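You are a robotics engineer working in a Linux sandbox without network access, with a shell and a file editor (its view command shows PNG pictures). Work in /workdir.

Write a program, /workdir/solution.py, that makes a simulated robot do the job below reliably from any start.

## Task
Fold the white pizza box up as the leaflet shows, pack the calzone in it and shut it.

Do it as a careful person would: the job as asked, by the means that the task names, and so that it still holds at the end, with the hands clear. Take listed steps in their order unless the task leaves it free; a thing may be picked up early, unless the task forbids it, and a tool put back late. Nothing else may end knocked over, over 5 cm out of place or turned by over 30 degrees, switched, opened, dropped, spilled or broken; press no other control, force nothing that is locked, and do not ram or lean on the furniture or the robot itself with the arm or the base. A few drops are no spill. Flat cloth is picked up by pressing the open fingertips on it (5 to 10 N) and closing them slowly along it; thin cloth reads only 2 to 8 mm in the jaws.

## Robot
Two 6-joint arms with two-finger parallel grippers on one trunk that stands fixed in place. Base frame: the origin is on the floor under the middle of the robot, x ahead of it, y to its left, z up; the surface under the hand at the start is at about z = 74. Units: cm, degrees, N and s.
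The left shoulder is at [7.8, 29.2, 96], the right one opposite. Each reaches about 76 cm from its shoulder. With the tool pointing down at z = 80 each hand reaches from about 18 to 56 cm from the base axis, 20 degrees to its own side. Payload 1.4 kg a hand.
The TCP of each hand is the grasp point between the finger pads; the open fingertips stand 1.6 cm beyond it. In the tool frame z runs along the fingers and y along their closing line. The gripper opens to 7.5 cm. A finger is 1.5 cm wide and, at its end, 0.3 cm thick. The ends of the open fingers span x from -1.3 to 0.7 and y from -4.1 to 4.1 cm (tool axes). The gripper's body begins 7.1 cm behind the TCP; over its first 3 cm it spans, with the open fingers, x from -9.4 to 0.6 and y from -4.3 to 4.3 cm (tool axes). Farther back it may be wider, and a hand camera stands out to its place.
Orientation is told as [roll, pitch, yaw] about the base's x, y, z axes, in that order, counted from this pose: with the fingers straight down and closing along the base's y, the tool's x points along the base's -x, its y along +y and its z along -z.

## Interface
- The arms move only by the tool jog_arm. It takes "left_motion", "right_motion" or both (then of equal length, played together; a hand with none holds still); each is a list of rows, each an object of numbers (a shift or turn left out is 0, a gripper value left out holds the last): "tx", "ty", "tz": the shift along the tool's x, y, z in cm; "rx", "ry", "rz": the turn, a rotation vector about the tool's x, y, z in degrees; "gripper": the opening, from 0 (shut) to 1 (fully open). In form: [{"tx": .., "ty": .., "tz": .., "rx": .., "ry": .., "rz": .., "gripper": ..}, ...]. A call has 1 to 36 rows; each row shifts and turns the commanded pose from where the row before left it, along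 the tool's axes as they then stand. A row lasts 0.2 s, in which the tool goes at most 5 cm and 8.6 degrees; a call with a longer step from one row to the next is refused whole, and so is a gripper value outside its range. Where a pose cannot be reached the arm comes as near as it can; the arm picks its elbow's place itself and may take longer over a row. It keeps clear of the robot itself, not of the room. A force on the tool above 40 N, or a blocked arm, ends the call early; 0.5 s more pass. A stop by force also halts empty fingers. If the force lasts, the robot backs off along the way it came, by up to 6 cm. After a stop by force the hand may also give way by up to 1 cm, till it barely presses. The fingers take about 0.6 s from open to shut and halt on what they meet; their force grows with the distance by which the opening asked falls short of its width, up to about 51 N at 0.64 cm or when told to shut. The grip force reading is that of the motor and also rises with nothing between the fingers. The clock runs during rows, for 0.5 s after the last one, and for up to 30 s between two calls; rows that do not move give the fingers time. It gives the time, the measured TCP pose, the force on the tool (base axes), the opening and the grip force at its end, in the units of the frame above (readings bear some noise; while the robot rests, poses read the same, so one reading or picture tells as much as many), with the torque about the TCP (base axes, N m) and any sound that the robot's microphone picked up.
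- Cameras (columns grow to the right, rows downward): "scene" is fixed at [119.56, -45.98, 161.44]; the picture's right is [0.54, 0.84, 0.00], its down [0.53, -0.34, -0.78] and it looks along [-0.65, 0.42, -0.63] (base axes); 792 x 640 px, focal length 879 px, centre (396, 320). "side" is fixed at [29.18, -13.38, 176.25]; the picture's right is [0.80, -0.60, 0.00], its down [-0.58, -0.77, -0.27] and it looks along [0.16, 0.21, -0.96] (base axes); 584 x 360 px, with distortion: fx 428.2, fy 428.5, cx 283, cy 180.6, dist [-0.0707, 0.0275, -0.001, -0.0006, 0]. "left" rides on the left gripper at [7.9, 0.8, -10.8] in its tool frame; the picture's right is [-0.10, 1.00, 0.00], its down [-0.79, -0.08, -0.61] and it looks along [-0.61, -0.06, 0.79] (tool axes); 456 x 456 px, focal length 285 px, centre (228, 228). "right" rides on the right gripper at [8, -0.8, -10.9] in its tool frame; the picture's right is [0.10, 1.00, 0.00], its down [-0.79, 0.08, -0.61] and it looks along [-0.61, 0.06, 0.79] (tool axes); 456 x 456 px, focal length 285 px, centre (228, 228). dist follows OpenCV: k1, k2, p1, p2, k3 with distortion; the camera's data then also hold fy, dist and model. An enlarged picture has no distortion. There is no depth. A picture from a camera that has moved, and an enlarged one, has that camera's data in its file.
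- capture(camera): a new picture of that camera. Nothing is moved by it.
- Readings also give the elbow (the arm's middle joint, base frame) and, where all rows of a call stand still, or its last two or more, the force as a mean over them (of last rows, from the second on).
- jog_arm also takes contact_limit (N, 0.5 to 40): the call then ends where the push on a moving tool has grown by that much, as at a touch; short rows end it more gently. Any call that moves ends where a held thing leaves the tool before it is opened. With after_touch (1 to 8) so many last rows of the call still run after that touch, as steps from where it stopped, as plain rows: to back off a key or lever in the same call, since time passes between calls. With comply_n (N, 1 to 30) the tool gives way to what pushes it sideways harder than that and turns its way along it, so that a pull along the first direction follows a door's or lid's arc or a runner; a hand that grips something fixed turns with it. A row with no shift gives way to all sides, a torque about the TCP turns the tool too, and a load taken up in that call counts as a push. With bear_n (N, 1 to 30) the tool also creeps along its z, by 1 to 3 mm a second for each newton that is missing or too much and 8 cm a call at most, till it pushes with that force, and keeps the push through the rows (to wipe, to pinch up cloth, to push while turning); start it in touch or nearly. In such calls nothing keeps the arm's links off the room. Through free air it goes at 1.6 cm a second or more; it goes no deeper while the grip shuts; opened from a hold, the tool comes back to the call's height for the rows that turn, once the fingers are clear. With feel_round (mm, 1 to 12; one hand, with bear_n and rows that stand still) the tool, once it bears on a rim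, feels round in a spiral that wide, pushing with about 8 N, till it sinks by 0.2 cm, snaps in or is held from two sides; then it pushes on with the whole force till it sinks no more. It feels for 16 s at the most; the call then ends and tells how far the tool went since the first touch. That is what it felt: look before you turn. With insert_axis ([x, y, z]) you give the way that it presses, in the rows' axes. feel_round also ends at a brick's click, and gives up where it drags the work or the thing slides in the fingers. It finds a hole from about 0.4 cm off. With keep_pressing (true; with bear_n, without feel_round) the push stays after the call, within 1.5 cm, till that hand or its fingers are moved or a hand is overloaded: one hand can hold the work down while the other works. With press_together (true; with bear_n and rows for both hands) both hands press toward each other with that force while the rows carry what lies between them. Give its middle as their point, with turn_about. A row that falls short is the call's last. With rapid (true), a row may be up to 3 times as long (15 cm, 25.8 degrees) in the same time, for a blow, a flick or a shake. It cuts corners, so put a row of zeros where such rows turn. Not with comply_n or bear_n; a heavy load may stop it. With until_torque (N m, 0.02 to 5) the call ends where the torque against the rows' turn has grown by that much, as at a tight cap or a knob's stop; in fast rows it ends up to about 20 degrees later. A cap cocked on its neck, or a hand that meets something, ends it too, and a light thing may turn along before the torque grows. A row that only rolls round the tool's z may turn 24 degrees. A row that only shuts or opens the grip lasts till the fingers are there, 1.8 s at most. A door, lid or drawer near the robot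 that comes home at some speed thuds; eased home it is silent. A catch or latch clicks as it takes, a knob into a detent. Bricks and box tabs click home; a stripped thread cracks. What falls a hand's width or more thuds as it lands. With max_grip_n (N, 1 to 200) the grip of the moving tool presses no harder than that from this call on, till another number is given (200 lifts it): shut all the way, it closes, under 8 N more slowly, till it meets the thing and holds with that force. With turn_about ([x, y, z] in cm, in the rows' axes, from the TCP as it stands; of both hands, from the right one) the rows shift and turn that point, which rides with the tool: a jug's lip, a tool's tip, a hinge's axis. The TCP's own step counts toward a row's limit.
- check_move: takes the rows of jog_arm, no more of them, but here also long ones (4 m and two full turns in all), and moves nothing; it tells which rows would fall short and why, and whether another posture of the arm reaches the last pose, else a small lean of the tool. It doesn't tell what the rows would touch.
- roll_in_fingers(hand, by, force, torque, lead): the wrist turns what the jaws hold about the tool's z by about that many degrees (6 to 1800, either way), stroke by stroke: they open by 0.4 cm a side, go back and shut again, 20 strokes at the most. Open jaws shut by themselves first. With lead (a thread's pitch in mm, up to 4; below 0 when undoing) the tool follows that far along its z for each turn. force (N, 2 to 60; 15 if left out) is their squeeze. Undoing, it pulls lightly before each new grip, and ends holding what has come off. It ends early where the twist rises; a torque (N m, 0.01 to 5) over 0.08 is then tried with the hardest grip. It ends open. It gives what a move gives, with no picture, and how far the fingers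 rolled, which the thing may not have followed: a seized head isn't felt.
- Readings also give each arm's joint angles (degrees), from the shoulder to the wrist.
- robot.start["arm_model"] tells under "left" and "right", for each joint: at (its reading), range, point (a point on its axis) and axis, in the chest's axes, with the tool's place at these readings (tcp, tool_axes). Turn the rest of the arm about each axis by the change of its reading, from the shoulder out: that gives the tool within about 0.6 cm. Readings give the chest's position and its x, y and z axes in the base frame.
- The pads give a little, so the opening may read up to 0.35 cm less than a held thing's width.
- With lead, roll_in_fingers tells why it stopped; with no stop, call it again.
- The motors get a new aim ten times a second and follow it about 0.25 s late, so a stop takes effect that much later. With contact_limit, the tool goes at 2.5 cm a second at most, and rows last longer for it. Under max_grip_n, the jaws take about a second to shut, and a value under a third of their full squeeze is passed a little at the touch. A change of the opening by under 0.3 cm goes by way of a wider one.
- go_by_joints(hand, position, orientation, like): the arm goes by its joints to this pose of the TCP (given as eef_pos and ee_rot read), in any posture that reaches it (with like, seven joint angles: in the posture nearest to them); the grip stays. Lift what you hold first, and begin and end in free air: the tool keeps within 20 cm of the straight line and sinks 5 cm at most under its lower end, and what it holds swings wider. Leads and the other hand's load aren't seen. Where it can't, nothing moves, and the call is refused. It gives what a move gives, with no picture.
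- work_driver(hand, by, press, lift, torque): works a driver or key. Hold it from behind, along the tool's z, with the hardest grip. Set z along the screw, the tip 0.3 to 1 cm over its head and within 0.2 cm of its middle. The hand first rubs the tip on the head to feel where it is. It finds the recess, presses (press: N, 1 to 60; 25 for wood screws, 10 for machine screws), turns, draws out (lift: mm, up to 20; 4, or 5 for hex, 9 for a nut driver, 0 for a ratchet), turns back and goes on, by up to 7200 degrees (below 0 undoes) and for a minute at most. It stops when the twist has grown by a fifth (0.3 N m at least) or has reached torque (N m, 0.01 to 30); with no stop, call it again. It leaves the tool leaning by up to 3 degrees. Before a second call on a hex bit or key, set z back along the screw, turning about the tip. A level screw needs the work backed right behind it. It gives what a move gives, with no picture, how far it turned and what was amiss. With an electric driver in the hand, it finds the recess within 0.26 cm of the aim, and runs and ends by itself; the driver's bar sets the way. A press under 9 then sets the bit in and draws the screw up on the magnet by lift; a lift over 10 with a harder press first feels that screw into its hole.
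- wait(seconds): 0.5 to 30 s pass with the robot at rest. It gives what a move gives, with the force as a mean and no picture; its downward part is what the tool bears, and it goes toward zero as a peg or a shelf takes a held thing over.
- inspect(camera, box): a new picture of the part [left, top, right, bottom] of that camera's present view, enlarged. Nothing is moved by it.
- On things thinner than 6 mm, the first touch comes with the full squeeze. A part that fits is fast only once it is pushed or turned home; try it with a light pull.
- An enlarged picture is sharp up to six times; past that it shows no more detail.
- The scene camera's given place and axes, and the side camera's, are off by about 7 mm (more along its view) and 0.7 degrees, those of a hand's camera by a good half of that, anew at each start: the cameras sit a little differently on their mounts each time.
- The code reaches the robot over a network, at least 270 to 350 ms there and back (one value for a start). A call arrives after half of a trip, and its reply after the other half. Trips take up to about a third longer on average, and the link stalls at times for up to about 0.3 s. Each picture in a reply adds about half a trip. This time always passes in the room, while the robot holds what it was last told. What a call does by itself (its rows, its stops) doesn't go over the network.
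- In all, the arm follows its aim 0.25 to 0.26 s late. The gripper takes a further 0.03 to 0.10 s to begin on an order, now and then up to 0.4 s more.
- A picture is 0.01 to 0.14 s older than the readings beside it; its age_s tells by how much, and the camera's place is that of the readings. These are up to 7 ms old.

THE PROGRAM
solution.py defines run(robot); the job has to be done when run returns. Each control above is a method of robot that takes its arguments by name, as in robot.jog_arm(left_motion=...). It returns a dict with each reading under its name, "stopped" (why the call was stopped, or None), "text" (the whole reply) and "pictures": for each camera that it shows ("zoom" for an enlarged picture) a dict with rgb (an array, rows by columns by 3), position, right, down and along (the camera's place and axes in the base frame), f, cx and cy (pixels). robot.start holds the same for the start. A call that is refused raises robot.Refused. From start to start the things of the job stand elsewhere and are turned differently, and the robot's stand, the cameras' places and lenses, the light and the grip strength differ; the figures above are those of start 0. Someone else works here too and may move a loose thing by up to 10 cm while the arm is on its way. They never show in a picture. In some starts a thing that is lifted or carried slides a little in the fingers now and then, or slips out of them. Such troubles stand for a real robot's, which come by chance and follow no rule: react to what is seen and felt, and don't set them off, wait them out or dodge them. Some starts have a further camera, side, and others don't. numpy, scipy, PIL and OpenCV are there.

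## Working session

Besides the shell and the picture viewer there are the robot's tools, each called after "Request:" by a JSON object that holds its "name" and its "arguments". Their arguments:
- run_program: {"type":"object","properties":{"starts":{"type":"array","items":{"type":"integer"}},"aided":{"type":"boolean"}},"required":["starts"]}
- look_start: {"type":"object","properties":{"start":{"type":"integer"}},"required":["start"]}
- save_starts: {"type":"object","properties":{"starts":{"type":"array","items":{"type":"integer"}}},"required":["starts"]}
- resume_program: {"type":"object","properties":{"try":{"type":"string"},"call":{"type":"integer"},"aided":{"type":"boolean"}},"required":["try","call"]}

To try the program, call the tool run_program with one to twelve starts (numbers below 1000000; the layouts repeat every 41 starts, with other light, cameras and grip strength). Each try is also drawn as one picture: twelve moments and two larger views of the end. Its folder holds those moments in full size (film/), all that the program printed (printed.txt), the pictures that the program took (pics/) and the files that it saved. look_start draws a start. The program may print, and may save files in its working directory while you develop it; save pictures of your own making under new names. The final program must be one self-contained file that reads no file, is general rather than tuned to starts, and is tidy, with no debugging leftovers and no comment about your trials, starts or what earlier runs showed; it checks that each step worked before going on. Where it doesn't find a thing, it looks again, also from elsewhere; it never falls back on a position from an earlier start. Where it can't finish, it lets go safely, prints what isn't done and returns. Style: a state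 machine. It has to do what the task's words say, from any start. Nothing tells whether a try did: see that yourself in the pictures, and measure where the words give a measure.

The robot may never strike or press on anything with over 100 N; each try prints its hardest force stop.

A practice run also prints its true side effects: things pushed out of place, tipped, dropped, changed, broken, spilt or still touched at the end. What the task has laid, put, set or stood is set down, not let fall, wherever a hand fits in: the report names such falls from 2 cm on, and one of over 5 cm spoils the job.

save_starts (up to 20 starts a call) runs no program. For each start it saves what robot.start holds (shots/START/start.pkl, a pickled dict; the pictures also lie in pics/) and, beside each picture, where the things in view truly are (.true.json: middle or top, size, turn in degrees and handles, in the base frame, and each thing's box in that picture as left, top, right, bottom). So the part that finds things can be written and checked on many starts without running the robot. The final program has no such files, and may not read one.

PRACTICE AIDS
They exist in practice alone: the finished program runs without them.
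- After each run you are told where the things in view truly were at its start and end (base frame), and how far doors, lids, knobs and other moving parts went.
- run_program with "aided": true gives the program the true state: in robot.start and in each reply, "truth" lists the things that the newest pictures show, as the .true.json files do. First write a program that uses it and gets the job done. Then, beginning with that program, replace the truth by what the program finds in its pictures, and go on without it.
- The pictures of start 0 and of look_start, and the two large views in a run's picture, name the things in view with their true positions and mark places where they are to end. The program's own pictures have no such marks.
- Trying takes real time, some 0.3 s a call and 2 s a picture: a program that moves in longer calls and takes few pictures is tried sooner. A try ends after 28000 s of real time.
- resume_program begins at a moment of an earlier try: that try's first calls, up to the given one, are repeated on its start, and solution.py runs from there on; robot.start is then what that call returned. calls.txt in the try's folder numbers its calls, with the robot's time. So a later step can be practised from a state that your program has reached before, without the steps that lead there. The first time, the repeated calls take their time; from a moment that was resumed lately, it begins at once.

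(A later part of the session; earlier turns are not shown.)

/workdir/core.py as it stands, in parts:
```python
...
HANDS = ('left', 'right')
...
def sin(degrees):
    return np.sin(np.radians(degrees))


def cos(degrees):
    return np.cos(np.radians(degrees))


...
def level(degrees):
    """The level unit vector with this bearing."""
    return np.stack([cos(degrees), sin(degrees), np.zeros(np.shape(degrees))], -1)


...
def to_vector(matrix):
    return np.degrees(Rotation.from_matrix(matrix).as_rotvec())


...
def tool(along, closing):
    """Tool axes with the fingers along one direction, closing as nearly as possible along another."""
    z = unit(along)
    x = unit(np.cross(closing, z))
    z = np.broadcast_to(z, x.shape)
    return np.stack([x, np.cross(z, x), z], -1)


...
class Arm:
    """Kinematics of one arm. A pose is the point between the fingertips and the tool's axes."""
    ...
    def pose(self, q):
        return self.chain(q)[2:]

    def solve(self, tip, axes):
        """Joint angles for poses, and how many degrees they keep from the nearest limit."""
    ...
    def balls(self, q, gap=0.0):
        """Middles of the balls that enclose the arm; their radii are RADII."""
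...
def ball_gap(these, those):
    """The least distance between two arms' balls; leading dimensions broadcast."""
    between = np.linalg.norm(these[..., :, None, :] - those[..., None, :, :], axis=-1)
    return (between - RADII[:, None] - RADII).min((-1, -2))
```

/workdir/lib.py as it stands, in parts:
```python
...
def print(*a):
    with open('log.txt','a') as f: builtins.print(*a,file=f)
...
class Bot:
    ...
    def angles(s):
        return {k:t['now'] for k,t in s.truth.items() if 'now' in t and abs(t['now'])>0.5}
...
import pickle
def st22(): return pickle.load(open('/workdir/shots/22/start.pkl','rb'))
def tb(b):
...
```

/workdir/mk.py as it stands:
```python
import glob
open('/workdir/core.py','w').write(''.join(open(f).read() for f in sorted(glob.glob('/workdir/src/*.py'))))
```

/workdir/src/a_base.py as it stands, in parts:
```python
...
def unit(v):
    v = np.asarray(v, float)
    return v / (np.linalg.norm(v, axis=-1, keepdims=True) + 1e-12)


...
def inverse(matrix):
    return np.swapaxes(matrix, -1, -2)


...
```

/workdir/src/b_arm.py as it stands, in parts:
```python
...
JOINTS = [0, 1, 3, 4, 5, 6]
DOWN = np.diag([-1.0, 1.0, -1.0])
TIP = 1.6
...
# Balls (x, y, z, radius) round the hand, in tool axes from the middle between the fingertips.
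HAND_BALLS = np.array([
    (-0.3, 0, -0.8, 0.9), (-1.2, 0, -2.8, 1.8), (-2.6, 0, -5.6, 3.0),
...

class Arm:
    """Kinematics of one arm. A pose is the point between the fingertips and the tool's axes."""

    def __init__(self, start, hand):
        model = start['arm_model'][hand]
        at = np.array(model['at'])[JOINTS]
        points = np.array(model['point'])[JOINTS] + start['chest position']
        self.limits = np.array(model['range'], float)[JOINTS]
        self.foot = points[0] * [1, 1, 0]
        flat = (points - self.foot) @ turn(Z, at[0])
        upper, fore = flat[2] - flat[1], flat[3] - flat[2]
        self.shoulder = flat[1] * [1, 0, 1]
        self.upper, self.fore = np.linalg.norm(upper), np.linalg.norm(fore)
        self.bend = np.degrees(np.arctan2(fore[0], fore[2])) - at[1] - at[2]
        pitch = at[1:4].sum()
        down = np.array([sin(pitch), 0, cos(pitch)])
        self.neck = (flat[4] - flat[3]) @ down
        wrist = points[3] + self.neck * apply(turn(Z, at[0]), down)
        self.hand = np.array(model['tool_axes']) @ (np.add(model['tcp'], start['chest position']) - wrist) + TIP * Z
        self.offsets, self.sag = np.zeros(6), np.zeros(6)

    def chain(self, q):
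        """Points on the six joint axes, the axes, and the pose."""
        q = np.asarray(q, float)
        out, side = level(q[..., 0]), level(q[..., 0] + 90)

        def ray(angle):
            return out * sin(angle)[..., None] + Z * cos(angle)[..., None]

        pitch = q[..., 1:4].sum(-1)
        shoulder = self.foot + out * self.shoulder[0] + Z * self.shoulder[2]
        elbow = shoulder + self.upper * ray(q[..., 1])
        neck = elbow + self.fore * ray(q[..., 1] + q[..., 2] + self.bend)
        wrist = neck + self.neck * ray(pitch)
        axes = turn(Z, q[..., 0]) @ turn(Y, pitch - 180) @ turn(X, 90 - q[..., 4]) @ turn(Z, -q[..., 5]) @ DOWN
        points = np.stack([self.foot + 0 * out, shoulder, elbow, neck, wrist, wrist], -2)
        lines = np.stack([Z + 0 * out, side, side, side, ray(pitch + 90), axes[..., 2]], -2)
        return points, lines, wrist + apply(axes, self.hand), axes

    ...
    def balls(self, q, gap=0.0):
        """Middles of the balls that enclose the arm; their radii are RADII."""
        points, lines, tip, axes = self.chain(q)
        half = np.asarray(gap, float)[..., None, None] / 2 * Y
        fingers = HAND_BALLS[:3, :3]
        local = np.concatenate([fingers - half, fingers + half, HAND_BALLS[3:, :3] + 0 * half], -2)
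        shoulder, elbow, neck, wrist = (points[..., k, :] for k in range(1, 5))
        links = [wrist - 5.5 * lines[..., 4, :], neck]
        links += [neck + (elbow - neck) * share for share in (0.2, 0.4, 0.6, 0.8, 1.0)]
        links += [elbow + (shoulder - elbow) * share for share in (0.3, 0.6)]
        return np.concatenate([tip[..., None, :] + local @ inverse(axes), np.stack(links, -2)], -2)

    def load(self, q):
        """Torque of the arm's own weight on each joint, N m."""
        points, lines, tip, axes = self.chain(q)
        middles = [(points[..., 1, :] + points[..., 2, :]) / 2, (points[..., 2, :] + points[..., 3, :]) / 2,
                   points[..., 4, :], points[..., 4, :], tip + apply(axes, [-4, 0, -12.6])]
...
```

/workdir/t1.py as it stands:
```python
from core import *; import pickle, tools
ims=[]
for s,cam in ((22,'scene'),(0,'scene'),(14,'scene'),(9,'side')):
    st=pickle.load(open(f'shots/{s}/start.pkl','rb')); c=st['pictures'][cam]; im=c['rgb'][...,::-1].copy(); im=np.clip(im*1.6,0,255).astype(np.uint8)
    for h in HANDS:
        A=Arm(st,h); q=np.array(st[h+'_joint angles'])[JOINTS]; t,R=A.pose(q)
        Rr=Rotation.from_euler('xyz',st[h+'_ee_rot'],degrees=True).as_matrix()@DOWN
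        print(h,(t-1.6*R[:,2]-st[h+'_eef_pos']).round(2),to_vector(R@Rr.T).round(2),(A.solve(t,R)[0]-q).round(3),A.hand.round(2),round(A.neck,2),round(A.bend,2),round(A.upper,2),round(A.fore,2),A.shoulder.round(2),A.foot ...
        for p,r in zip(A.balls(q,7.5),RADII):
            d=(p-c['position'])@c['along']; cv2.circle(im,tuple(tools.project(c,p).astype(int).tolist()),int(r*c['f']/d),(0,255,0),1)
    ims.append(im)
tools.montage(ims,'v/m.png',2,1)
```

```bash
cd /workdir && python3 -c "
import pickle,numpy as np
for s in (22,0,5):
    st=pickle.load(open(f'shots/{s}/start.pkl','rb'))
    print(s,st['chest position'],st['chest axes'])
    for h in ('left','right'):
        print(h,st[h+'_joint angles'],st[h+'_eef_pos'],st[h+'_ee_rot'],st[h+'_elbow'])
        for k,v in st['arm_model'][h].items(): print('  ',k,v)
print(st.keys())
"; cat vis.py; cat tools.py; cat a2.py
```

```text
22 [0.0, 0.01, 95.98] [[1.0, -0.0002, 0.0], [0.0002, 1.0, 0.0], [0.0, 0.0, 1.0]]
left [30.6, 14.9, 0.0, 94.0, 70.8, 90.1, 30.4] [30.93, 12.7, 95.18] [0.0, -0.3, -0.2] [13.6, 25.48, 121.5]
   at [30.61, 14.92, 0.0, 93.98, 70.77, 90.14, 30.4]
   range [[-148.0, 173.0], [-88.0, 118.0], [0.0, 0.0], [2.0, 175.0], [-88.0, 88.0], [2.0, 178.0], [-118.0, 118.0]]
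   point [[6.0, 30.0, -4.09], [7.72, 28.98, 0.0], [7.72, 28.98, 0.0], [13.57, 25.52, 25.51], [35.19, 12.73, 23.25], [38.63, 10.7, 15.87], [35.25, 12.7, 12.32]]
   axis [[0.0, 0.0, -1.0], [0.5092, 0.8607, 0.0], [0.0, 0.0, 0.0], [0.5092, 0.8607, 0.0], [0.5092, 0.8607, 0.0], [0.8607, -0.5092, 0.0055], [-0.006, 0.0007, 1.0]]
   slides [False, False, False, False, False, False, False]
   tcp [30.93, 12.71, -0.81]
   tool_axes [[-1.0, 0.0037, -0.006], [0.0037, 1.0, -0.0007], [0.006, -0.0007, -1.0]]
right [25.0, 5.7, 0.0, 93.5, 81.0, 89.9, 25.0] [28.47, -17.4, 100.29] [0.0, 0.2, 0.0] [10.22, -28.01, 122.29]
   at [25.04, 5.67, 0.0, 93.5, 81.0, 89.88, 25.03]
   range [[-148.0, 173.0], [-88.0, 118.0], [0.0, 0.0], [2.0, 175.0], [-88.0, 88.0], [2.0, 178.0], [-118.0, 118.0]]
   point [[6.0, -30.0, -4.09], [7.81, -29.15, 0.0], [7.81, -29.15, 0.0], [10.18, -28.05, 26.27], [32.95, -17.4, 28.29], [36.51, -15.74, 20.88], [32.92, -17.41, 17.36]]
   axis [[0.0, 0.0, 1.0], [-0.4233, 0.906, 0.0], [0.0, 0.0, 0.0], [-0.4233, 0.906, 0.0], [-0.4233, 0.906, 0.0], [-0.906, -0.4233, 0.003], [-0.0036, 0.0006, -1.0]]
   slides [False, False, False, False, False, False, False]
   tcp [28.48, -17.41, 4.28]
   tool_axes [[-1.0, -0.0002, 0.0036], [-0.0002, 1.0, 0.0006], [-0.0036, 0.0006, -1.0]]
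0 [-0.0, -0.0, 96.0] [[1.0, -0.0002, 0.0], [0.0002, 1.0, 0.0], [0.0, 0.0, 1.0]]
left [23.0, 2.2, 0.0, 94.1, 83.5, 90.2, 22.9] [27.51, 19.08, 101.58] [0.1, -0.2, -0.1] [8.8, 28.8, 122.42]
   at [22.98, 2.25, 0.0, 94.13, 83.48, 90.18, 22.92]
   range [[-148.0, 173.0], [-88.0, 118.0], [0.0, 0.0], [2.0, 175.0], [-88.0, 88.0], [2.0, 178.0], [-118.0, 118.0]]
   point [[6.0, 30.0, -4.09], [7.84, 29.22, 0.0], [7.84, 29.22, 0.0], [8.79, 28.81, 26.38], [31.82, 19.05, 29.62], [35.48, 17.5, 22.23], [31.86, 19.05, 18.69]]
   axis [[0.0, 0.0, -1.0], [0.3904, 0.9207, 0.0], [0.0, 0.0, 0.0], [0.3904, 0.9207, 0.0], [0.3904, 0.9207, 0.0], [0.9207, -0.3904, 0.0026], [-0.0036, -0.0019, 1.0]]
   slides [False, False, False, False, False, False, False]
   tcp [27.5, 19.08, 5.58]
   tool_axes [[-1.0, 0.001, -0.0036], [0.001, 1.0, 0.0019], [0.0036, 0.0019, -1.0]]
right [33.3, 19.7, 0.0, 88.1, 73.2, 90.2, 33.0] [31.44, -10.5, 95.12] [-0.7, 0.6, 0.3] [15.1, -24.0, 120.9]
   at [33.3, 19.68, 0.0, 88.08, 73.15, 90.25, 32.95]
   range [[-148.0, 173.0], [-88.0, 118.0], [0.0, 0.0], [2.0, 175.0], [-88.0, 88.0], [2.0, 178.0], [-118.0, 118.0]]
   point [[6.0, -30.0, -4.09], [7.67, -28.9, 0.0], [7.67, -28.9, 0.0], [15.1, -24.02, 24.86], [36.13, -10.2, 23.1], [39.33, -8.1, 15.63], [35.99, -10.31, 12.17]]
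   axis [[0.0, 0.0, 1.0], [-0.5491, 0.8358, 0.0], [0.0, 0.0, 0.0], [-0.5491, 0.8358, 0.0], [-0.5491, 0.8358, 0.0], [-0.8357, -0.549, 0.016], [-0.011, -0.0124, -0.9999]]
   slides [False, False, False, False, False, False, False]
   tcp [31.45, -10.5, -0.88]
   tool_axes [[-0.9999, -0.0061, 0.0111], [-0.0062, 0.9999, -0.0124], [-0.011, -0.0124, -0.9999]]
5 [0.01, -0.01, 96.0] [[1.0, -0.0002, 0.0], [0.0002, 1.0, 0.0], [0.0, 0.0, 1.0]]
left [20.3, 19.6, 0.0, 88.0, 72.4, 89.7, 20.2] [35.35, 17.42, 95.14] [-0.2, 0.1, -0.1] [16.21, 26.22, 120.91]
   at [20.32, 19.6, 0.0, 88.05, 72.37, 89.73, 20.25]
   range [[-148.0, 173.0], [-88.0, 118.0], [0.0, 0.0], [2.0, 175.0], [-88.0, 88.0], [2.0, 178.0], [-118.0, 118.0]]
   point [[6.0, 30.0, -4.09], [7.87, 29.3, 0.0], [7.87, 29.3, 0.0], [16.18, 26.23, 24.87], [39.78, 17.49, 23.16], [43.48, 16.12, 15.76], [39.77, 17.48, 12.23]]
   axis [[0.0, 0.0, -1.0], [0.3472, 0.9378, 0.0], [0.0, 0.0, 0.0], [0.3472, 0.9378, 0.0], [0.3472, 0.9378, 0.0], [0.9378, -0.3472, -0.0003], [0.0019, 0.0043, 1.0]]
   slides [False, False, False, False, False, False, False]
   tcp [35.35, 17.43, -0.86]
   tool_axes [[-1.0, 0.0013, 0.0019], [0.0013, 1.0, -0.0043], [-0.0019, -0.0043, -1.0]]
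right [-34.5, 24.7, 0.0, 80.9, 73.8, 90.5, -34.4] [33.2, -51.93, 95.11] [-0.7, -0.1, -0.2] [16.71, -37.4, 120.01]
   at [-34.53, 24.72, 0.0, 80.94, 73.81, 90.52, -34.38]
   range [[-148.0, 173.0], [-88.0, 118.0], [0.0, 0.0], [2.0, 175.0], [-88.0, 88.0], [2.0, 178.0], [-118.0, 118.0]]
   point [[6.0, -30.0, -4.09], [7.65, -31.13, 0.0], [7.65, -31.13, 0.0], [16.74, -37.39, 23.98], [37.51, -51.68, 23.15], [40.82, -53.96, 15.78], [37.58, -51.76, 12.22]]
   axis [[0.0, 0.0, 1.0], [0.5668, 0.8239, 0.0], [0.0, 0.0, 0.0], [0.5668, 0.8239, 0.0], [0.5668, 0.8239, 0.0], [-0.8238, 0.5668, -0.0093], [0.0025, -0.0127, -0.9999]]
   slides [False, False, False, False, False, False, False]
   tcp [33.21, -51.92, -0.89]
   tool_axes [[-1.0, 0.0025, -0.0026], [0.0026, 0.9999, -0.0127], [0.0025, -0.0127, -0.9999]]
dict_keys(['stopped', 'text', 'time', 'left_eef_pos', 'left_ee_rot', 'left_contact_force', 'left_wrist_torque', 'left_grip_width', 'left_grasp_force', 'left_joint angles', 'left_elbow', 'right_eef_pos', 'right_ee_rot', 'right_contact_force', 'right_wrist_torque', 'right_grip_width', 'right_grasp_force', 'right_joint angles', 'right_elbow', 'chest position', 'chest axes', 'pictures', 'arm_model'])
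import numpy as np, cv2
from scipy.spatial.transform import Rotation as Rot
from tools import project
HALF=[(0,-20.37),(3.0,-20.37),(3.25,-20.7),(6.3,-20.7),(6.55,-20.37),(8.13,-20.37),(8.42,-14.6),(8.82,-14.6),None,
      (9.05,-14.85),(12.85,-14.85),(13.83,-12.85),(13.83,-8.9),(13.98,-8.9),(13.98,8.9),(13.83,8.9),(13.83,12.7),(12.85,14.7),(9.0,14.7),None,
      (9.03,15.15),(10.07,15.83),(11.03,16.94),(11.9,18.4),(12.74,19.95),(12.74,29.4),(8.3,31.2),(8.3,31.85),(7.7,31.85),(6.56,36.25),(0,36.25)]
def outline(step=0.4):
    P=[];N=[]
    for a,b in zip(HALF,HALF[1:]):
        if a is None or b is None: continue
        a,b=np.array(a,float),np.array(b,float); L=np.linalg.norm(b-a)
        if L<0.9: continue
        n=int(L/step); t=(b-a)/L
        for s in (np.arange(n)+.5)/n*(L-.4)+.2:
            for m in (1,-1):
                p=a+t*s; P.append([p[0]*m,p[1],0.3]); N.append([t[1]*m,-t[0],0])
    return np.array(P),np.array(N)
OP,ON=outline()
def camR(c): return np.stack([c['right'],c['down'],c['along']],1)
def withpose(c,p,R): return {**c,'position':p,'right':R[:,0],'down':R[:,1],'along':R[:,2]}
def feature(rgb,sig=0.7):
    im=cv2.GaussianBlur(rgb.astype(np.float32),(0,0),sig)
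    return im
def sample(im,uv):
    uv=uv.astype(np.float32)
    return cv2.remap(im,uv[...,0]-.5,uv[...,1]-.5,cv2.INTER_LINEAR,borderMode=cv2.BORDER_REPLICATE)
def grip_mask(rgb):
    im=cv2.GaussianBlur(rgb.astype(np.float32),(0,0),1.5)
    ref=np.median(im[-60:-10,170:290].reshape(-1,3),0)
    lg=np.log(im+4)-np.log(ref+4)
    m=(np.abs(lg[...,2]-lg[...,0])<0.17)&(lg[...,1]<0.45)|(lg[...,1]<-0.4)
    m=cv2.morphologyEx(m.astype(np.uint8),cv2.MORPH_OPEN,np.ones((5,5)))
    n,l=cv2.connectedComponents(m)
    m=np.isin(l,np.unique(l[-30:,150:300])[np.unique(l[-30:,150:300])>0])
    m[:170]=0
    return cv2.dilate(m.astype(np.uint8),np.ones((9,9)))>0
def search(im,c,P,N,rng,mask=None):
    uv=project(c,P); T=np.cross(N,[0,0,1.]); t=project(c,P+T*.05)-uv; n=np.stack([t[:,1],-t[:,0]],1)
    n/=np.linalg.norm(n,axis=1,keepdims=True)+1e-9; n*=np.sign(np.sum(n*(project(c,P+N*.05)-uv),1))[:,None]
    s=np.arange(-rng-2,rng+2.01,.5); Q=uv[:,None]+s[None,:,None]*n[:,None]
    H,W=im.shape[:2]
    ok=(uv[:,0]>3)&(uv[:,0]<W-3)&(uv[:,1]>3)&(uv[:,1]<H-3)&((P-c['position'])@c['along']>3)
    b=sample(im[...,2].copy(),Q)
    g=(b[:,:-4]-b[:,4:]); rel=g/(b[:,:-4]+b[:,4:]+10); s=s[2:-2]
    if mask is not None: g=g*(sample(mask.astype(np.float32),Q)[:,2:-2]<.1)
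    k=np.argmax((g*np.exp(-.5*(s/(rng*1.2))**2))[:,1:-1],1)+1; i=np.arange(len(k))
    a,m,d=g[i,k-1],g[i,k],g[i,k+1]
    off=s[k]+.5*np.clip(.5*(a-d)/np.minimum(a-2*m+d,-1e-6),-1,1)
    ok&=(rel[i,k]>0.07)&(m>=a)&(m>=d)&(a>0)&(d>0)
    return uv+n*off[:,None],n,ok
def fitcam(c,B,mask=None,dbg=None):
    im=feature(c['rgb']); P=B.c+OP@B.R.T; N=ON@B.R.T
    p,R=np.array(c['position'],float),camR(c)
    lb=np.log(cv2.GaussianBlur(im[...,2],(0,0),2)+8); gx,gy=cv2.Sobel(lb,cv2.CV_32F,1,0),cv2.Sobel(lb,cv2.CV_32F,0,1)
    mag=np.hypot(gx,gy)+0.3; gx/=mag; gy/=mag
    if mask is not None: gx[mask]=0; gy[mask]=0
    best=(-1e9,); H,W=lb.shape; M=44
    gx,gy=[cv2.copyMakeBorder(g,M*2,M*2,M*2,M*2,cv2.BORDER_CONSTANT,value=0) for g in (gx,gy)]
    for roll in (-6,-4,-2,0,2,4,6):
        Rr=R@Rot.from_rotvec([0,0,np.radians(roll)]).as_matrix(); cc=withpose(c,p,Rr)
        uv=project(cc,P); t=project(cc,P+np.cross(N,[0,0,1.])*.05)-uv; n=np.stack([t[:,1],-t[:,0]],1); n/=np.linalg.norm(n,axis=1,keepdims=True)+1e-9
        n*=np.sign(np.sum(n*(project(cc,P+N*.05)-uv),1))[:,None]
        ok=(uv[:,0]>-M+1)&(uv[:,0]<W+M-1)&(uv[:,1]>-M+1)&(uv[:,1]<H+M-1)
        S=np.zeros((2*M+1,2*M+1),np.float32)
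        for (x,y),(a,b) in zip(uv[ok].astype(int)+M,n[ok]):
            S-=gx[y:y+2*M+1,x:x+2*M+1]*a+gy[y:y+2*M+1,x:x+2*M+1]*b
        y,x=np.unravel_index(S.argmax(),S.shape)
        if S.max()>best[0]: best=(S.max(),Rr@Rot.from_rotvec(np.array([y-M,-(x-M),0])/c['f']*.85).as_matrix())
    R=best[1]; p0=p.copy()
    for rng in (14,10,7,5,3,2,2):
        q,n,ok=search(im,withpose(c,p,R),P,N,rng,mask)
        for it in range(3):
            f=lambda x:np.sum((project(withpose(c,p+x[:3],R@Rot.from_rotvec(x[3:]).as_matrix()),P[ok])-q[ok])*n[ok],1)
            r=f(np.zeros(6)); J=np.stack([(f(e*1e-4)-r)/1e-4 for e in np.eye(6)],1)
            w=1/(1+(r/(rng*.25))**2)
            A=J.T@(J*w[:,None]); g=J.T@(w*r); pr=rng**2*.5
            A[:3,:3]+=np.eye(3)*pr; g[:3]+=(p-p0)*pr; A[3:,3:]+=np.eye(3)
            x=-np.linalg.solve(A,g); p=p+x[:3]; R=R@Rot.from_rotvec(x[3:]).as_matrix()
    inl=np.abs(r)<1
    if dbg is not None:
        v=c['rgb'][...,::-1].copy()
        if mask is not None: v[mask]//=2
        for a in project(c,P): cv2.circle(v,tuple(a.astype(int).clip(-9999,9999).tolist()),1,(255,0,0),-1)
        for a,o in zip(q[ok],inl): cv2.circle(v,tuple(a.astype(int).tolist()),1,(0,255,0) if o else (0,0,255),-1)
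        dbg.append(v)
    return p,R,inl.sum(),np.sqrt(np.mean(r[inl]**2)),A,(np.flatnonzero(ok)[inl],q[ok][inl],n[ok][inl])
import json, pickle, numpy as np, cv2, glob, os
from PIL import Image
def montage(files, out, cols=3, scale=1.0, labels=None):
    ims=[cv2.imread(f) if isinstance(f,str) else f for f in files]
    ims=[cv2.resize(i,None,fx=scale,fy=scale,interpolation=cv2.INTER_AREA if scale<1 else cv2.INTER_CUBIC) for i in ims]
    h=max(i.shape[0] for i in ims); w=max(i.shape[1] for i in ims)
    rows=(len(ims)+cols-1)//cols
    M=np.zeros((rows*h,cols*w,3),np.uint8)
    for k,i in enumerate(ims):
        r,c=divmod(k,cols); M[r*h:r*h+i.shape[0],c*w:c*w+i.shape[1]]=i
        if labels: cv2.putText(M,str(labels[k]),(c*w+4,r*h+18),0,0.6,(0,255,255),2)
    cv2.imwrite(out,M)
def truth(s):
    d={}
    for f in glob.glob(f'shots/{s}/pics/*.true.json'):
        for t in json.load(open(f))['things']: d[t['name']]=t
    return d
def project(cam,P):
    P=np.asarray(P,float)-np.asarray(cam['position'])
    x=P@np.asarray(cam['right']);y=P@np.asarray(cam['down']);z=P@np.asarray(cam['along'])
    z=np.where(z<1e-3,1e-3,z)
    x=x/z;y=y/z
    if cam.get('dist') is not None:
        k1,k2,p1,p2,k3=cam['dist'];r2=np.minimum(x*x+y*y,4)
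        k=1+k1*r2+k2*r2*r2+k3*r2**3
        x,y=x*k+2*p1*x*y+p2*(r2+2*x*x),y*k+p1*(r2+2*y*y)+2*p2*x*y
    return np.stack([cam['f']*x+cam['cx'],cam.get('fy',cam['f'])*y+cam['cy']],-1)
def topview(cam,z=74.2,x0=-10,x1=100,y0=-50,y1=70,s=5):
    xs=x1-np.arange(int((x1-x0)*s))/s; ys=y1-np.arange(int((y1-y0)*s))/s
    X,Y=np.meshgrid(xs,ys,indexing='ij')
    uv=project(cam,np.stack([X,Y,np.full_like(X,z)],-1)).astype(np.float32)
    return cv2.remap(cam['rgb'][...,::-1].copy(),uv[...,0]-.5,uv[...,1]-.5,cv2.INTER_LINEAR)
def loadpic(f):
    c=json.load(open(f[:-4]+'.json')); c['rgb']=cv2.imread(f)[...,::-1].copy(); return c
def boxview(cam,B,u0=-17,u1=17,v0=-24,v1=18,s=30,z=0.3,grid=True):
    us=u0+(np.arange(int((u1-u0)*s))+.5)/s; vs=v1-(np.arange(int((v1-v0)*s))+.5)/s
    V,U=np.meshgrid(vs,us,indexing='ij')
    P=B.c+np.stack([U,V,np.full_like(U,z)],-1)@B.R.T
    uv=project(cam,P).astype(np.float32)
    im=cv2.remap(cam['rgb'][...,::-1].copy(),uv[...,0]-.5,uv[...,1]-.5,cv2.INTER_CUBIC)
    if grid:
        for u in range(int(u0)+1,int(u1)):
            for v in range(int(v0)+1,int(v1)):
                cv2.circle(im,(int((u-u0)*s),int((v1-v)*s)),2 if u%5==0 and v%5==0 else 1,(255,0,0),-1)
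    return im
from tools import *; from lib import *; from vis import *; from kin import *
from scipy.optimize import least_squares
st,out=pickle.load(open('fit22.pkl','rb'))
B=Box([38.5,2.6],47.7); P=B.c+OP@B.R.T
for h in ('left','right'):
    K=Kin(st,h); D=[o for o in out if o[0]==h]
    qs=[np.array(o[2][h+'_joint angles'])[J6] for o in D]
    print('fk err',np.abs([K.fk(q)[0]-o[2][h+'_eef_pos'] for q,o in zip(qs,D)]).max(0))
    G=[K.grav(q) for q in qs]
    dirs=[np.sign(q-p) for q,p in zip(qs,[K.q0]+qs)]
    def cam(x,k,mode):
        o=D[k]; q=qs[k]; dq=x[:6].copy()
        if mode>=1: dq=dq+x[12:18]*G[k]
        if mode>=2: dq=dq+x[18:24]*np.tanh(G[k]/.05)
        if mode>=3: dq=dq+x[24:30]*dirs[k]
        if mode>=4: dq=dq+x[30:36]*(q-[40,40,90,50,90,0])/100
        p0,R0,_,_=K.fk(q); p1,R1,_,_=K.fk(q+dq)
        pc=R0.T@(o[1]['position']-p0)+x[6:9]; Rc=R0.T@camR(o[1])@Rot.from_rotvec(np.radians(x[9:12])).as_matrix()
        return p1+R1@pc,R1@Rc
    for mode in range(5):
        def f(x):
            r=[]
            for k,o in enumerate(D):
                p,R=cam(x,k,mode); L=np.linalg.cholesky(o[6]).T
                r+=list(L@np.r_[p-o[3],Rot.from_matrix(o[4].T@R).as_rotvec()]/np.sqrt(o[5]))
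            return np.r_[r,x[:6]*.02,x[6:9]*.5,x[9:12]*.5,x[12:]*.3]
        s=least_squares(f,np.zeros(36)); x=s.x
        e=[]
        for k,o in enumerate(D):
            p,R=cam(x,k,mode); t=camR(o[1]).T@(np.array(o[2][h+'_eef_pos'])-o[1]['position']); e.append(np.r_[p+R@t-o[3]-o[4]@t,rotvec(R@o[4].T)])
        print(h,mode,'px',np.sqrt(np.sum(s.fun[:-36]**2)/len(D)).round(2),'tip/rot rms',np.std(e,0)); print('  ',x[:12+6*mode])
```

View /workdir/start0/pics/000_scene.png

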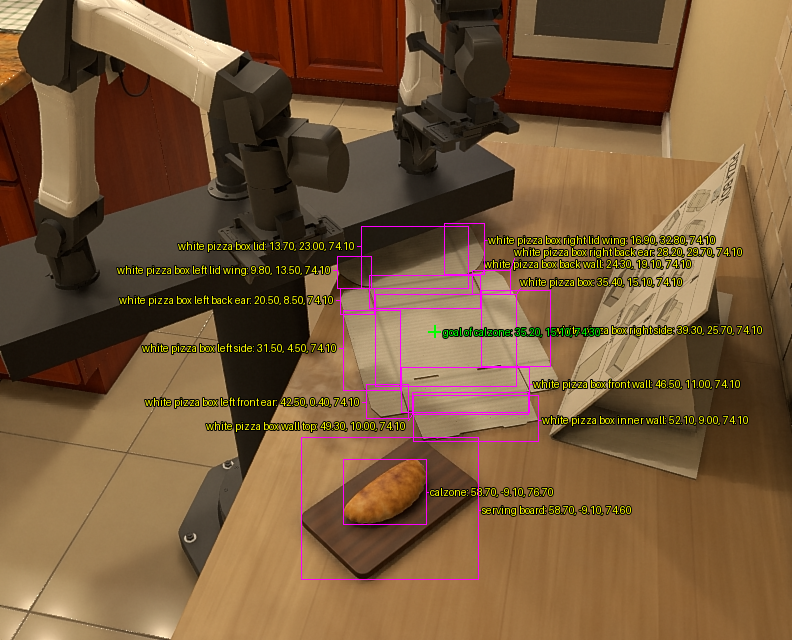

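```bash
cd /workdir && python3 - <<'E'
import re
s=open('src/b_arm.py').read()
s=s.replace("""        at = np.array(model['at'])[JOINTS]
        points = np.array(model['point'])[JOINTS] + start['chest position']
        self.limits = np.array(model['range'], float)[JOINTS]
""","""        mirror = np.sign(model['axis'][0][2])
        self.signs = np.array([mirror, 1, 1, 1, mirror, mirror])
        at = self.angles(model['at'])
        points = np.array(model['point'])[JOINTS] + start['chest position']
        self.limits = np.sort([self.angles(end) for end in np.transpose(model['range'])], 0).T
""")
s=s.replace("""    def chain(self, q):""","""    def angles(self, reading):
        \"\"\"Joint readings, counted the same way round on both arms.\"\"\"
        return MIDDLE + self.signs * (np.array(reading, float)[JOINTS] - MIDDLE)

    def chain(self, q):""")
s=s.replace("DOWN = np.diag","MIDDLE = np.array([0, 0, 0, 0, 90.0, 0])\nDOWN = np.diag")
a=s.index("HAND_BALLS = "); b=s.index("class Arm")
s=s[:a]+"""FINGER = np.array([(-0.2, 0, -0.6, 0.6), (-0.8, 0.2, -2.2, 1.2), (-1.7, 0.5, -4.4, 2.0), (-1.2, 0.8, -7.2, 1.8),
                   (-4.6, 0.8, -7.2, 1.8)])
PALM = np.array([(-1.6, 3.0, -10.3, 2.4), (-1.6, -3.0, -10.3, 2.4), (-7.2, 3.0, -10.3, 2.4), (-7.2, -3.0, -10.3, 2.4),
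                 (-4.4, 0, -12.0, 3.6), (-4.4, 0, -17.5, 3.6), (1.5, 0, -14.5, 1.3), (4.8, 0, -14.0, 1.3),
                 (8.6, 0, -13.2, 2.2)])
LINK_RADII = np.array([3.8, 3.6, 4.0, 3.2, 3.2, 3.2, 3.2, 3.6, 4.4, 3.4, 3.4, 3.4, 3.4])
RADII = np.r_[FINGER[:, 3], FINGER[:, 3], PALM[:, 3], LINK_RADII]
FINGER_BALLS = 2 * len(FINGER)


"""+s[b:]
a=s.index("        half = np.asarray(gap"); b=s.index("    def load")
s=s[:a]+"""        half = np.asarray(gap, float)[..., None, None] / 2 * Y
        finger = FINGER[:, :3] + half
        local = np.concatenate([finger, finger * [1, -1, 1], PALM[:, :3] + 0 * half], -2)
        shoulder, elbow, neck, wrist = (points[..., k, :] for k in range(1, 5))
        fore = unit(neck - elbow)
        crook = neck - self.fore * cos(self.bend) * (
            fore * cos(self.bend) - np.cross(lines[..., 2, :], fore) * sin(self.bend))
        links = [wrist - 6.0 * lines[..., 4, :], (neck + wrist) / 2 - 4.0 * lines[..., 4, :]]
        links += [neck + (crook - neck) * share for share in (0, 0.2, 0.4, 0.6, 0.8, 1.0)]
        links += [elbow + (shoulder - elbow) * share for share in (0, 0.2, 0.4, 0.6, 0.8)]
        return np.concatenate([tip[..., None, :] + local @ inverse(axes), np.stack(links, -2)], -2)

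"""+s[b:]
open('src/b_arm.py','w').write(s)
t=open('t1.py').read().replace("np.array(st[h+'_joint angles'])[JOINTS]","A.angles(st[h+'_joint angles'])")
t=t.replace("((22,'scene'),(0,'scene'),(14,'scene'),(9,'side'))","((22,'scene'),(5,'scene'))")
open('t1.py','w').write(t)
E
python3 mk.py && python3 t1.py
```

```text
left [-0.02  0.02 -0.01] [-0.07 -0.01  0.  ] [ 0.  0. -0.  0.  0.  0.] [ 4.4  -0.   18.23] 7.4 -13.76 26.4 25.22 [ 2.   -0.   95.98] [ 6.   30.01  0.  ]
right [ 0.02 -0.03 -0.04] [ 0.01  0.02 -0.  ] [-0. -0.  0. -0.  0. -0.] [ 4.390e+00 -1.000e-02  1.823e+01] 7.4 -13.76 26.4 25.22 [ 2.    0.   95.98] [  6.   -29.99   0.  ]
left [0.02 0.   0.02] [-0.08  0.   -0.  ] [ 0.  0. -0. -0. -0.  0.] [ 4.4   0.   18.23] 7.4 -13.76 26.4 25.22 [ 2. -0. 96.] [ 6.01 29.99  0.  ]
right [0.05 0.   0.02] [-0.05 -0.11  0.1 ] [ 0.  0. -0.  0. -0.  0.] [ 4.4  -0.   18.22] 7.41 -13.77 26.4 25.22 [ 2.  0. 96.] [  6.01 -30.01   0.  ]
```

View /workdir/v/m.png

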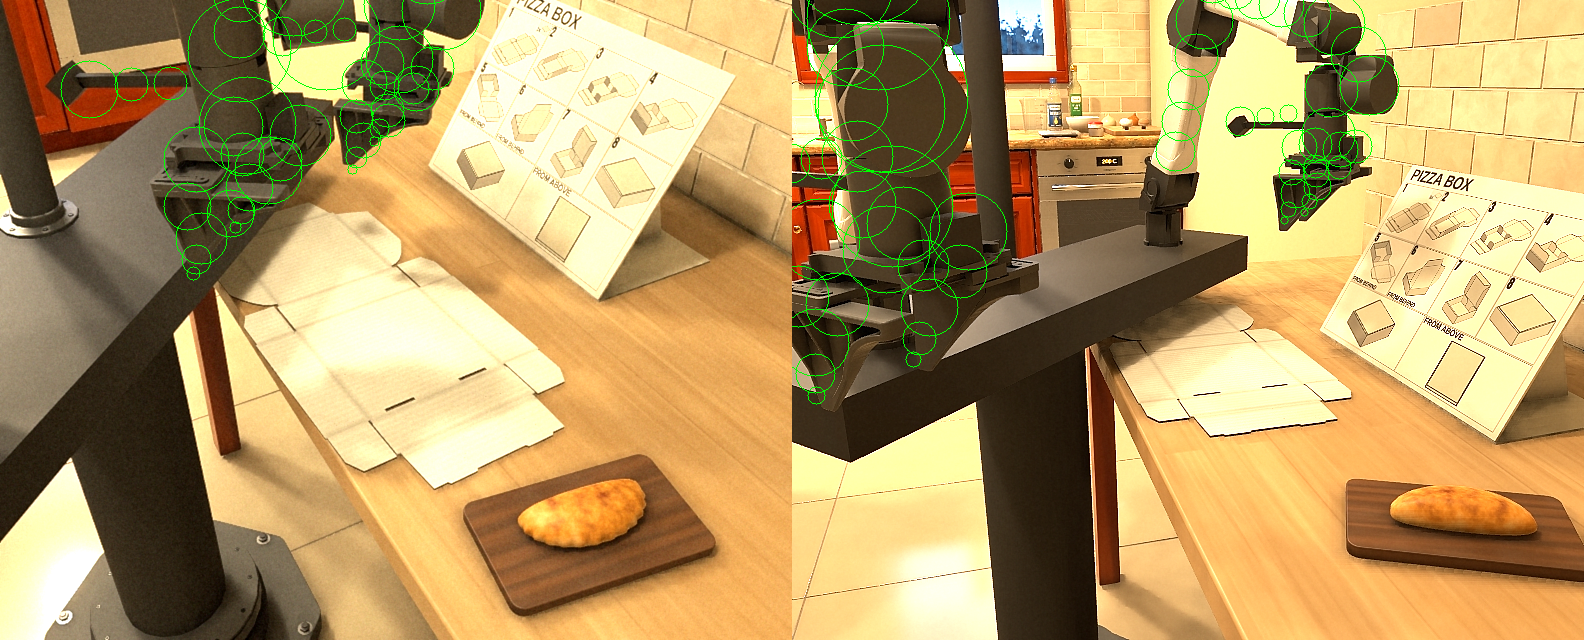

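```bash
cd /workdir && cat > solution.py <<'E'
import sys; sys.path.insert(0,'/workdir')
from core import *
import pickle
def rows(poses):
    out=[]
    for (p,R),(q,Q) in zip(poses,poses[1:]):
        t=R.T@((q-1.6*Q[:,2])-(p-1.6*R[:,2])); r=to_vector(R.T@Q)
        out.append(dict(zip(('tx','ty','tz','rx','ry','rz'),map(float,(*t,*r)))))
    return out
def run(robot):
    st=robot.start; A={h:Arm(st,h) for h in HANDS}
    q0={h:A[h].angles(st[h+'_joint angles']) for h in HANDS}
    rng=np.random.default_rng(0); out=[]
    f=open('log.txt','w')
    for it in range(260):
        if it==130: robot.jog_arm(left_motion=[{'gripper':0}]*4,right_motion=[{'gripper':0}]*4)
        gap=7.5 if it<130 else 0
        while True:
            c=np.array([rng.uniform(28,48),rng.uniform(-10,15),76]); q={}
            d=level(rng.uniform(20,160))
            ok=True; P={}
            for h,s in zip(HANDS,(1,-1)):
                R=tool(-Z+level(rng.uniform(0,360))*rng.uniform(0,.8),level(rng.uniform(0,360)))
                tips=c+d*s*np.linspace(16,-2,27)[:,None]+Z*rng.uniform(0,6)
                q[h],m=A[h].solve(tips,R[None]); ok&=m.min()>3; P[h]=[(t,R) for t in tips]
            if not ok: continue
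            pre={h:q0[h]+(q[h][0]-q0[h])*np.linspace(0,1,9)[:-1,None] for h in HANDS}
            Q={h:np.r_[pre[h],q[h]] for h in HANDS}
            g=ball_gap(A['left'].balls(Q['left'],gap),A['right'].balls(Q['right'],gap))
            if g[:10].min()>4 and g.min()<-3: break
        args={h+'_motion':rows(list(zip(*A[h].pose(Q[h])))) for h in HANDS}
        try: r=robot.check_move(**args); t=r['text']
        except robot.Refused as e: t='REF '+str(e)
        out.append((Q,gap,t))
        if it<3: print(t,g.round(1),file=f)
    pickle.dump(out,open('/workdir/cm.pkl','wb'))
E
```

```text
(no output)
```

Request:
{"name": "run_program", "arguments": {"starts": [22]}}

```text
start 22: the program ran to its end; ended at 97 s after 261 calls; force stops 0; side effects: none; picture: runs/028_start22/film.png
truly, at the start (base frame, cm): white pizza box middle [38.5, 2.6, 74.1], turned 48.0 degrees; calzone middle [62.6, -18.0, 76.7], turned -144.0 degrees; white pizza box inside top [38.4, 2.7, 74.3], turned 48.0 degrees; white pizza box back wall middle [29.8, 10.5, 74.1], turned to -0.0 degrees (shut 90.0, open 0.0); white pizza box right back ear middle [37.4, 18.9, 74.1], turned to 0.0 degrees (shut 90.0, open 0.0); white pizza box lid middle [21.4, 18.1, 74.1], turned to 0.0 degrees (shut 90.0, open 0.0); white pizza box right lid wing middle [28.1, 26.0, 74.1], turned to 0.0 degrees (shut 90.0, open 0.0); white pizza box left back ear middle [22.2, 2.1, 74.1], turned to 0.0 degrees (shut 90.0, open 0.0); white pizza box right side middle [46.1, 11.0, 74.1], turned to 0.0 degrees (shut 90.0, open 0.0); white pizza box left lid wing middle [14.2, 10.7, 74.1], turned to 0.0 degrees (shut 90.0, open 0.0); white pizza box left side middle [30.9, -5.8, 74.1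], turned to 0.0 degrees (shut 90.0, open 0.0); white pizza box left front ear middle [39.6, -13.7, 74.1], turned to -0.0 degrees (shut 90.0, open 0.0); white pizza box lid flap middle [13.4, 25.4, 74.1], turned to 0.0 degrees (shut 90.0, open 0.0); white pizza box front wall middle [47.3, -5.4, 74.1], turned to -0.0 degrees (shut 90.0, open 0.0); white pizza box right front ear middle [54.8, 3.1, 74.1], turned to -0.0 degrees (shut 90.0, open 0.0); white pizza box wall top middle [49.5, -7.4, 74.1], turned to -0.0 degrees (shut 90.0, open 0.0)
truly, at the end (base frame, cm): white pizza box middle [38.5, 2.6, 74.1], turned 48.0 degrees; calzone middle [62.6, -18.0, 76.7], turned -144.0 degrees; white pizza box inside top [38.4, 2.7, 74.3], turned 48.0 degrees; white pizza box back wall middle [29.8, 10.5, 74.1], turned to -0.0 degrees (shut 90.0, open 0.0); white pizza box right back ear middle [37.4, 18.9, 74.1], turned to 0.0 degrees (shut 90.0, open 0.0); white pizza box lid middle [21.4, 18.1, 74.1], turned to 0.0 degrees (shut 90.0, open 0.0); white pizza box right lid wing middle [28.1, 26.0, 74.1], turned to 0.0 degrees (shut 90.0, open 0.0); white pizza box left back ear middle [22.2, 2.1, 74.1], turned to 0.0 degrees (shut 90.0, open 0.0); white pizza box right side middle [46.1, 11.0, 74.1], turned to 0.0 degrees (shut 90.0, open 0.0); white pizza box left lid wing middle [14.2, 10.7, 74.1], turned to 0.0 degrees (shut 90.0, open 0.0); white pizza box left side middle [30.9, -5.8, 74.1], turned to 0.0 degrees (shut 90.0, open 0.0); white pizza box left front ear middle [39.6, -13.7, 74.1], turned to -0.0 degrees (shut 90.0, open 0.0); white pizza box lid flap middle [13.4, 25.4, 74.1], turned to 0.0 degrees (shut 90.0, open 0.0); white pizza box front wall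 middle [47.3, -5.4, 74.1], turned to -0.0 degrees (shut 90.0, open 0.0); white pizza box right front ear middle [54.8, 3.1, 74.1], turned to -0.0 degrees (shut 90.0, open 0.0); white pizza box wall top middle [49.5, -7.4, 74.1], turned to -0.0 degrees (shut 90.0, open 0.0)
truly, parts that move: white pizza box back wall turns from 90 (shut) to 0 (open) degrees: -0 at the start, -0 to -0 on the way, -0 at the end; white pizza box right back ear turns from 90 (shut) to 0 (open) degrees: 0 at the start, 0 to 0 on the way, 0 at the end; white pizza box lid turns from 90 (shut) to 0 (open) degrees: 0 at the start, 0 to 0 on the way, 0 at the end; white pizza box right lid wing turns from 90 (shut) to 0 (open) degrees: 0 at the start, 0 to 0 on the way, 0 at the end; white pizza box left back ear turns from 90 (shut) to 0 (open) degrees: 0 at the start, 0 to 0 on the way, 0 at the end; white pizza box right side turns from 90 (shut) to 0 (open) degrees: 0 at the start, 0 to 0 on the way, 0 at the end; white pizza box left lid wing turns from 90 (shut) to 0 (open) degrees: 0 at the start, 0 to 0 on the way, 0 at the end; white pizza box left side turns from 90 (shut) to 0 (open) degrees: 0 at the start, 0 to 0 on the way, 0 at the end
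```

```bash
cd /workdir && ./lg | cut -c1-900
```

```text
/workdir/runs/028_start22
left hand would fall short: row 8 (row 8: the arm would meet the robot's body; short by 1.8 cm and 5.0 degrees; another posture of the arm reaches the last pose) [17.5 16.2 15.2 14.6 14.3 14.8 15.6 16.9 18.7 17.4 16.1 14
 11.2  9.9  8.7  7.5  6.2  4.9  3.6  2.3  1.  -0.3 -1.5 -2.5 -2.9 -3.7
 -4.3 -4.2 -4.3 -4.7 -4.3 -3.5 -2.3]
every row is in reach [17.5 16.3 14.8 14.1 14.2 15.1 16.9 19.3 22.  20.6 19.3 17.9 16.6 15.2
 13.9 12.6 11.3 10.   8.7  7.4  6.2  5.   3.9  2.9  1.9  0.7 -0.4 -1.7
 -3.  -3.9 -3.4 -4.  -4.8 -4.8 -5.8]
left hand would fall short: row 29 (row 29: the arm would meet the other arm; short by 0.6 cm and 0.0 degrees; another posture of the arm reaches the last pose) [17.5 17.3 17.2 17.2 17.6 18.4 19.4 20.7 22.4 21.  19.6 18.
 14.1 12.7 11.3  9.9  8.5  7.1  5.8  4.4  3.   1.6  0.2 -1.2 -2.5 -3.6
 -2.8 -3.2 -2.7 -3.3 -4.1 -4.5 -5.4]
```

```bash
cd /workdir && cat > t2.py <<'E'
from core import *; import pickle,re,collections
st=pickle.load(open('shots/22/start.pkl','rb')); A={h:Arm(st,h) for h in HANDS}
D=pickle.load(open('cm.pkl','rb')); np.set_printoptions(suppress=True,precision=1,linewidth=200)
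print(collections.Counter(re.sub(r'[\d.]+','N',t)[:170] for _,_,t in D).most_common(12))
res=[];body=[]
for Q,gap,t in D:
    B={h:A[h].balls(Q[h],gap) for h in HANDS}
    g=np.linalg.norm(B['left'][:,:,None]-B['right'][:,None],axis=-1)-RADII[:,None]-RADII
    m=re.findall(r'(left|right) hand would fall short: rows? [^(]*\(row (\d+): the arm would meet (the other arm|the robot)',t)
    if m:
        h,k,w=min(m,key=lambda x:int(x[1])); k=int(k)
        if w=='the other arm': res.append((g[k].min(),g[k-1].min(),np.unravel_index(g[k].argmin(),g[k].shape),gap,k))
        else: body.append((h,k,B[h][k],B[h][k-1]))
    elif 'every' in t: res.append((-99,g.min(),0,gap,0))
    else: print(t[:200])
res.sort(key=lambda r:-r[0])
print(len(res),np.percentile([r[0] for r in res],[10,25,50,75,90,95,100]))
for r in res[:25]: print(round(r[0],1),round(r[1],1),[int(x) for x in r[2]],r[3:])
for h,k,b,_ in body[:30]:
    i=np.argmin(b[:-5,0]-RADII[:-5]); print(h,k,i,b[i],RADII[i])
E
python3 t2.py
```

```text
[('every row is in reach', 115), ('left hand would fall short: row N (row N: the arm would meet the other arm; short by N cm and N degrees; another posture of the arm reaches the last pose)', 38), ('left hand would fall short: row N, N, N (row N: the arm would meet the other arm; short by N cm and N degrees; another posture of the arm reaches the last pose)\nright han', 24), ('left hand would fall short: row N (row N: the arm would meet the other arm; short by N cm and N degrees; another posture of the arm reaches the last pose)\nright hand woul', 6), ('left hand would fall short: row N, N (row N: the arm would meet the other arm; short by N cm and N degrees; another posture of the arm reaches the last pose)\nright hand w', 6), ('right hand would fall short: row N (row N: the arm would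 meet the other arm; short by N cm and N degrees; another posture of the arm reaches the last pose)', 6), ('left hand would fall short: row N (row N: the arm would meet the other arm; short by N cm and N degrees; no clear posture reaches the last pose from here; it does with th', 6), ("right hand would fall short: row N (row N: the arm would meet the robot's body; short by N cm and N degrees; another posture of the arm reaches the last pose)", 4), ("left hand would fall short: row N (row N: the arm would meet the robot's body; short by N cm and N degrees; another posture of the arm reaches the last pose)", 3), ('left hand would fall short: row N, N, N (row N: the arm would meet the other arm; short by N cm and N degrees; no clear posture reaches the last pose from here; it does w', 3), ("left hand would fall short: row N, N, N, N, N, N, N, N, N, N, N, N (row N: the arm would meet the robot's body; short by N cm and N degrees; another posture of the arm re", 3), ('left hand would fall short: row N, N (row N: the arm would meet the other arm; short by N cm and N degrees; no clear posture reaches the last pose from here; it does with', 3)]
194 [-99.  -99.  -99.   -1.7  -0.4  -0.    1.6]
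1.6 2.9 [21, 19] (0, 19)
1.2 2.4 [20, 21] (0, 18)
1.1 2.1 [19, 22] (0, 15)
0.6 1.9 [19, 21] (0, 21)
0.5 1.5 [23, 21] (0, 21)
0.4 1.9 [19, 21] (7.5, 14)
0.3 1.6 [19, 19] (0, 15)
0.3 1.6 [13, 12] (0, 19)
0.1 1.3 [12, 19] (0, 14)
-0.0 0.9 [19, 19] (7.5, 22)
-0.0 0.7 [19, 18] (0, 15)
-0.1 1.1 [19, 15] (0, 13)
-0.2 1.3 [19, 19] (7.5, 19)
-0.2 1.1 [8, 4] (7.5, 24)
-0.2 0.9 [19, 19] (0, 22)
-0.2 0.7 [13, 19] (0, 19)
-0.3 0.6 [13, 10] (0, 28)
-0.3 0.9 [20, 19] (0, 21)
-0.4 0.7 [19, 15] (7.5, 19)
-0.4 1.0 [20, 19] (0, 15)
-0.4 0.7 [13, 12] (0, 20)
-0.5 0.9 [19, 19] (0, 18)
-0.5 0.8 [19, 19] (7.5, 14)
-0.5 0.7 [13, 13] (0, 19)
-0.5 0.9 [19, 12] (7.5, 17)
left 8 26 [ 14.4  23.  124.8] 3.6
left 6 26 [ 10.5  21.5 125.6] 3.6
left 7 26 [ 13.1  14.5 124.1] 3.6
right 8 26 [ 12.  -26.5 125. ] 3.6
right 8 26 [ 15.8 -17.5 123.8] 3.6
right 7 26 [ 15.9 -25.4 125.4] 3.6
right 8 26 [ 11.7 -19.6 125.1] 3.6
right 7 26 [  9.3 -11.6 123.3] 3.6
left 7 18 [10.6 -1.4 92.8] 2.2
right 8 26 [ 11.5 -22.2 125.4] 3.6
left 8 26 [ 12.7  23.3 125.2] 3.6
right 7 26 [ 14.8 -20.3 123.6] 3.6
right 7 26 [  9.4 -25.1 126.1] 3.6
left 6 26 [  6.1  29.9 126.1] 3.6
right 7 26 [ 11.1 -23.4 126.1] 3.6
right 8 26 [ 15.  -15.2 123.5] 3.6
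right 8 26 [ 10.7 -11.8 123.3] 3.6
right 6 26 [ 10.2 -18.5 125. ] 3.6
right 7 26 [ 13.3 -14.3 124.1] 3.6
right 6 26 [ 13.6 -17.2 125.2] 3.6
right 8 26 [ 15.6 -14.  122.9] 3.6
right 8 26 [ 14.1 -15.5 124. ] 3.6
right 7 26 [ 10.3 -11.6 123.5] 3.6
right 6 26 [ 10.1 -22.9 125.6] 3.6
left 6 26 [ 13.2  15.5 124.6] 3.6
left 5 26 [ 10.9  19.4 125.9] 3.6
right 8 26 [ 10.  -27.  125.7] 3.6
right 8 26 [ 10.5 -20.7 125. ] 3.6
right 8 26 [ 10.9 -20.4 125.9] 3.6
left 6 26 [ 10.4  22.7 125.8] 3.6
```

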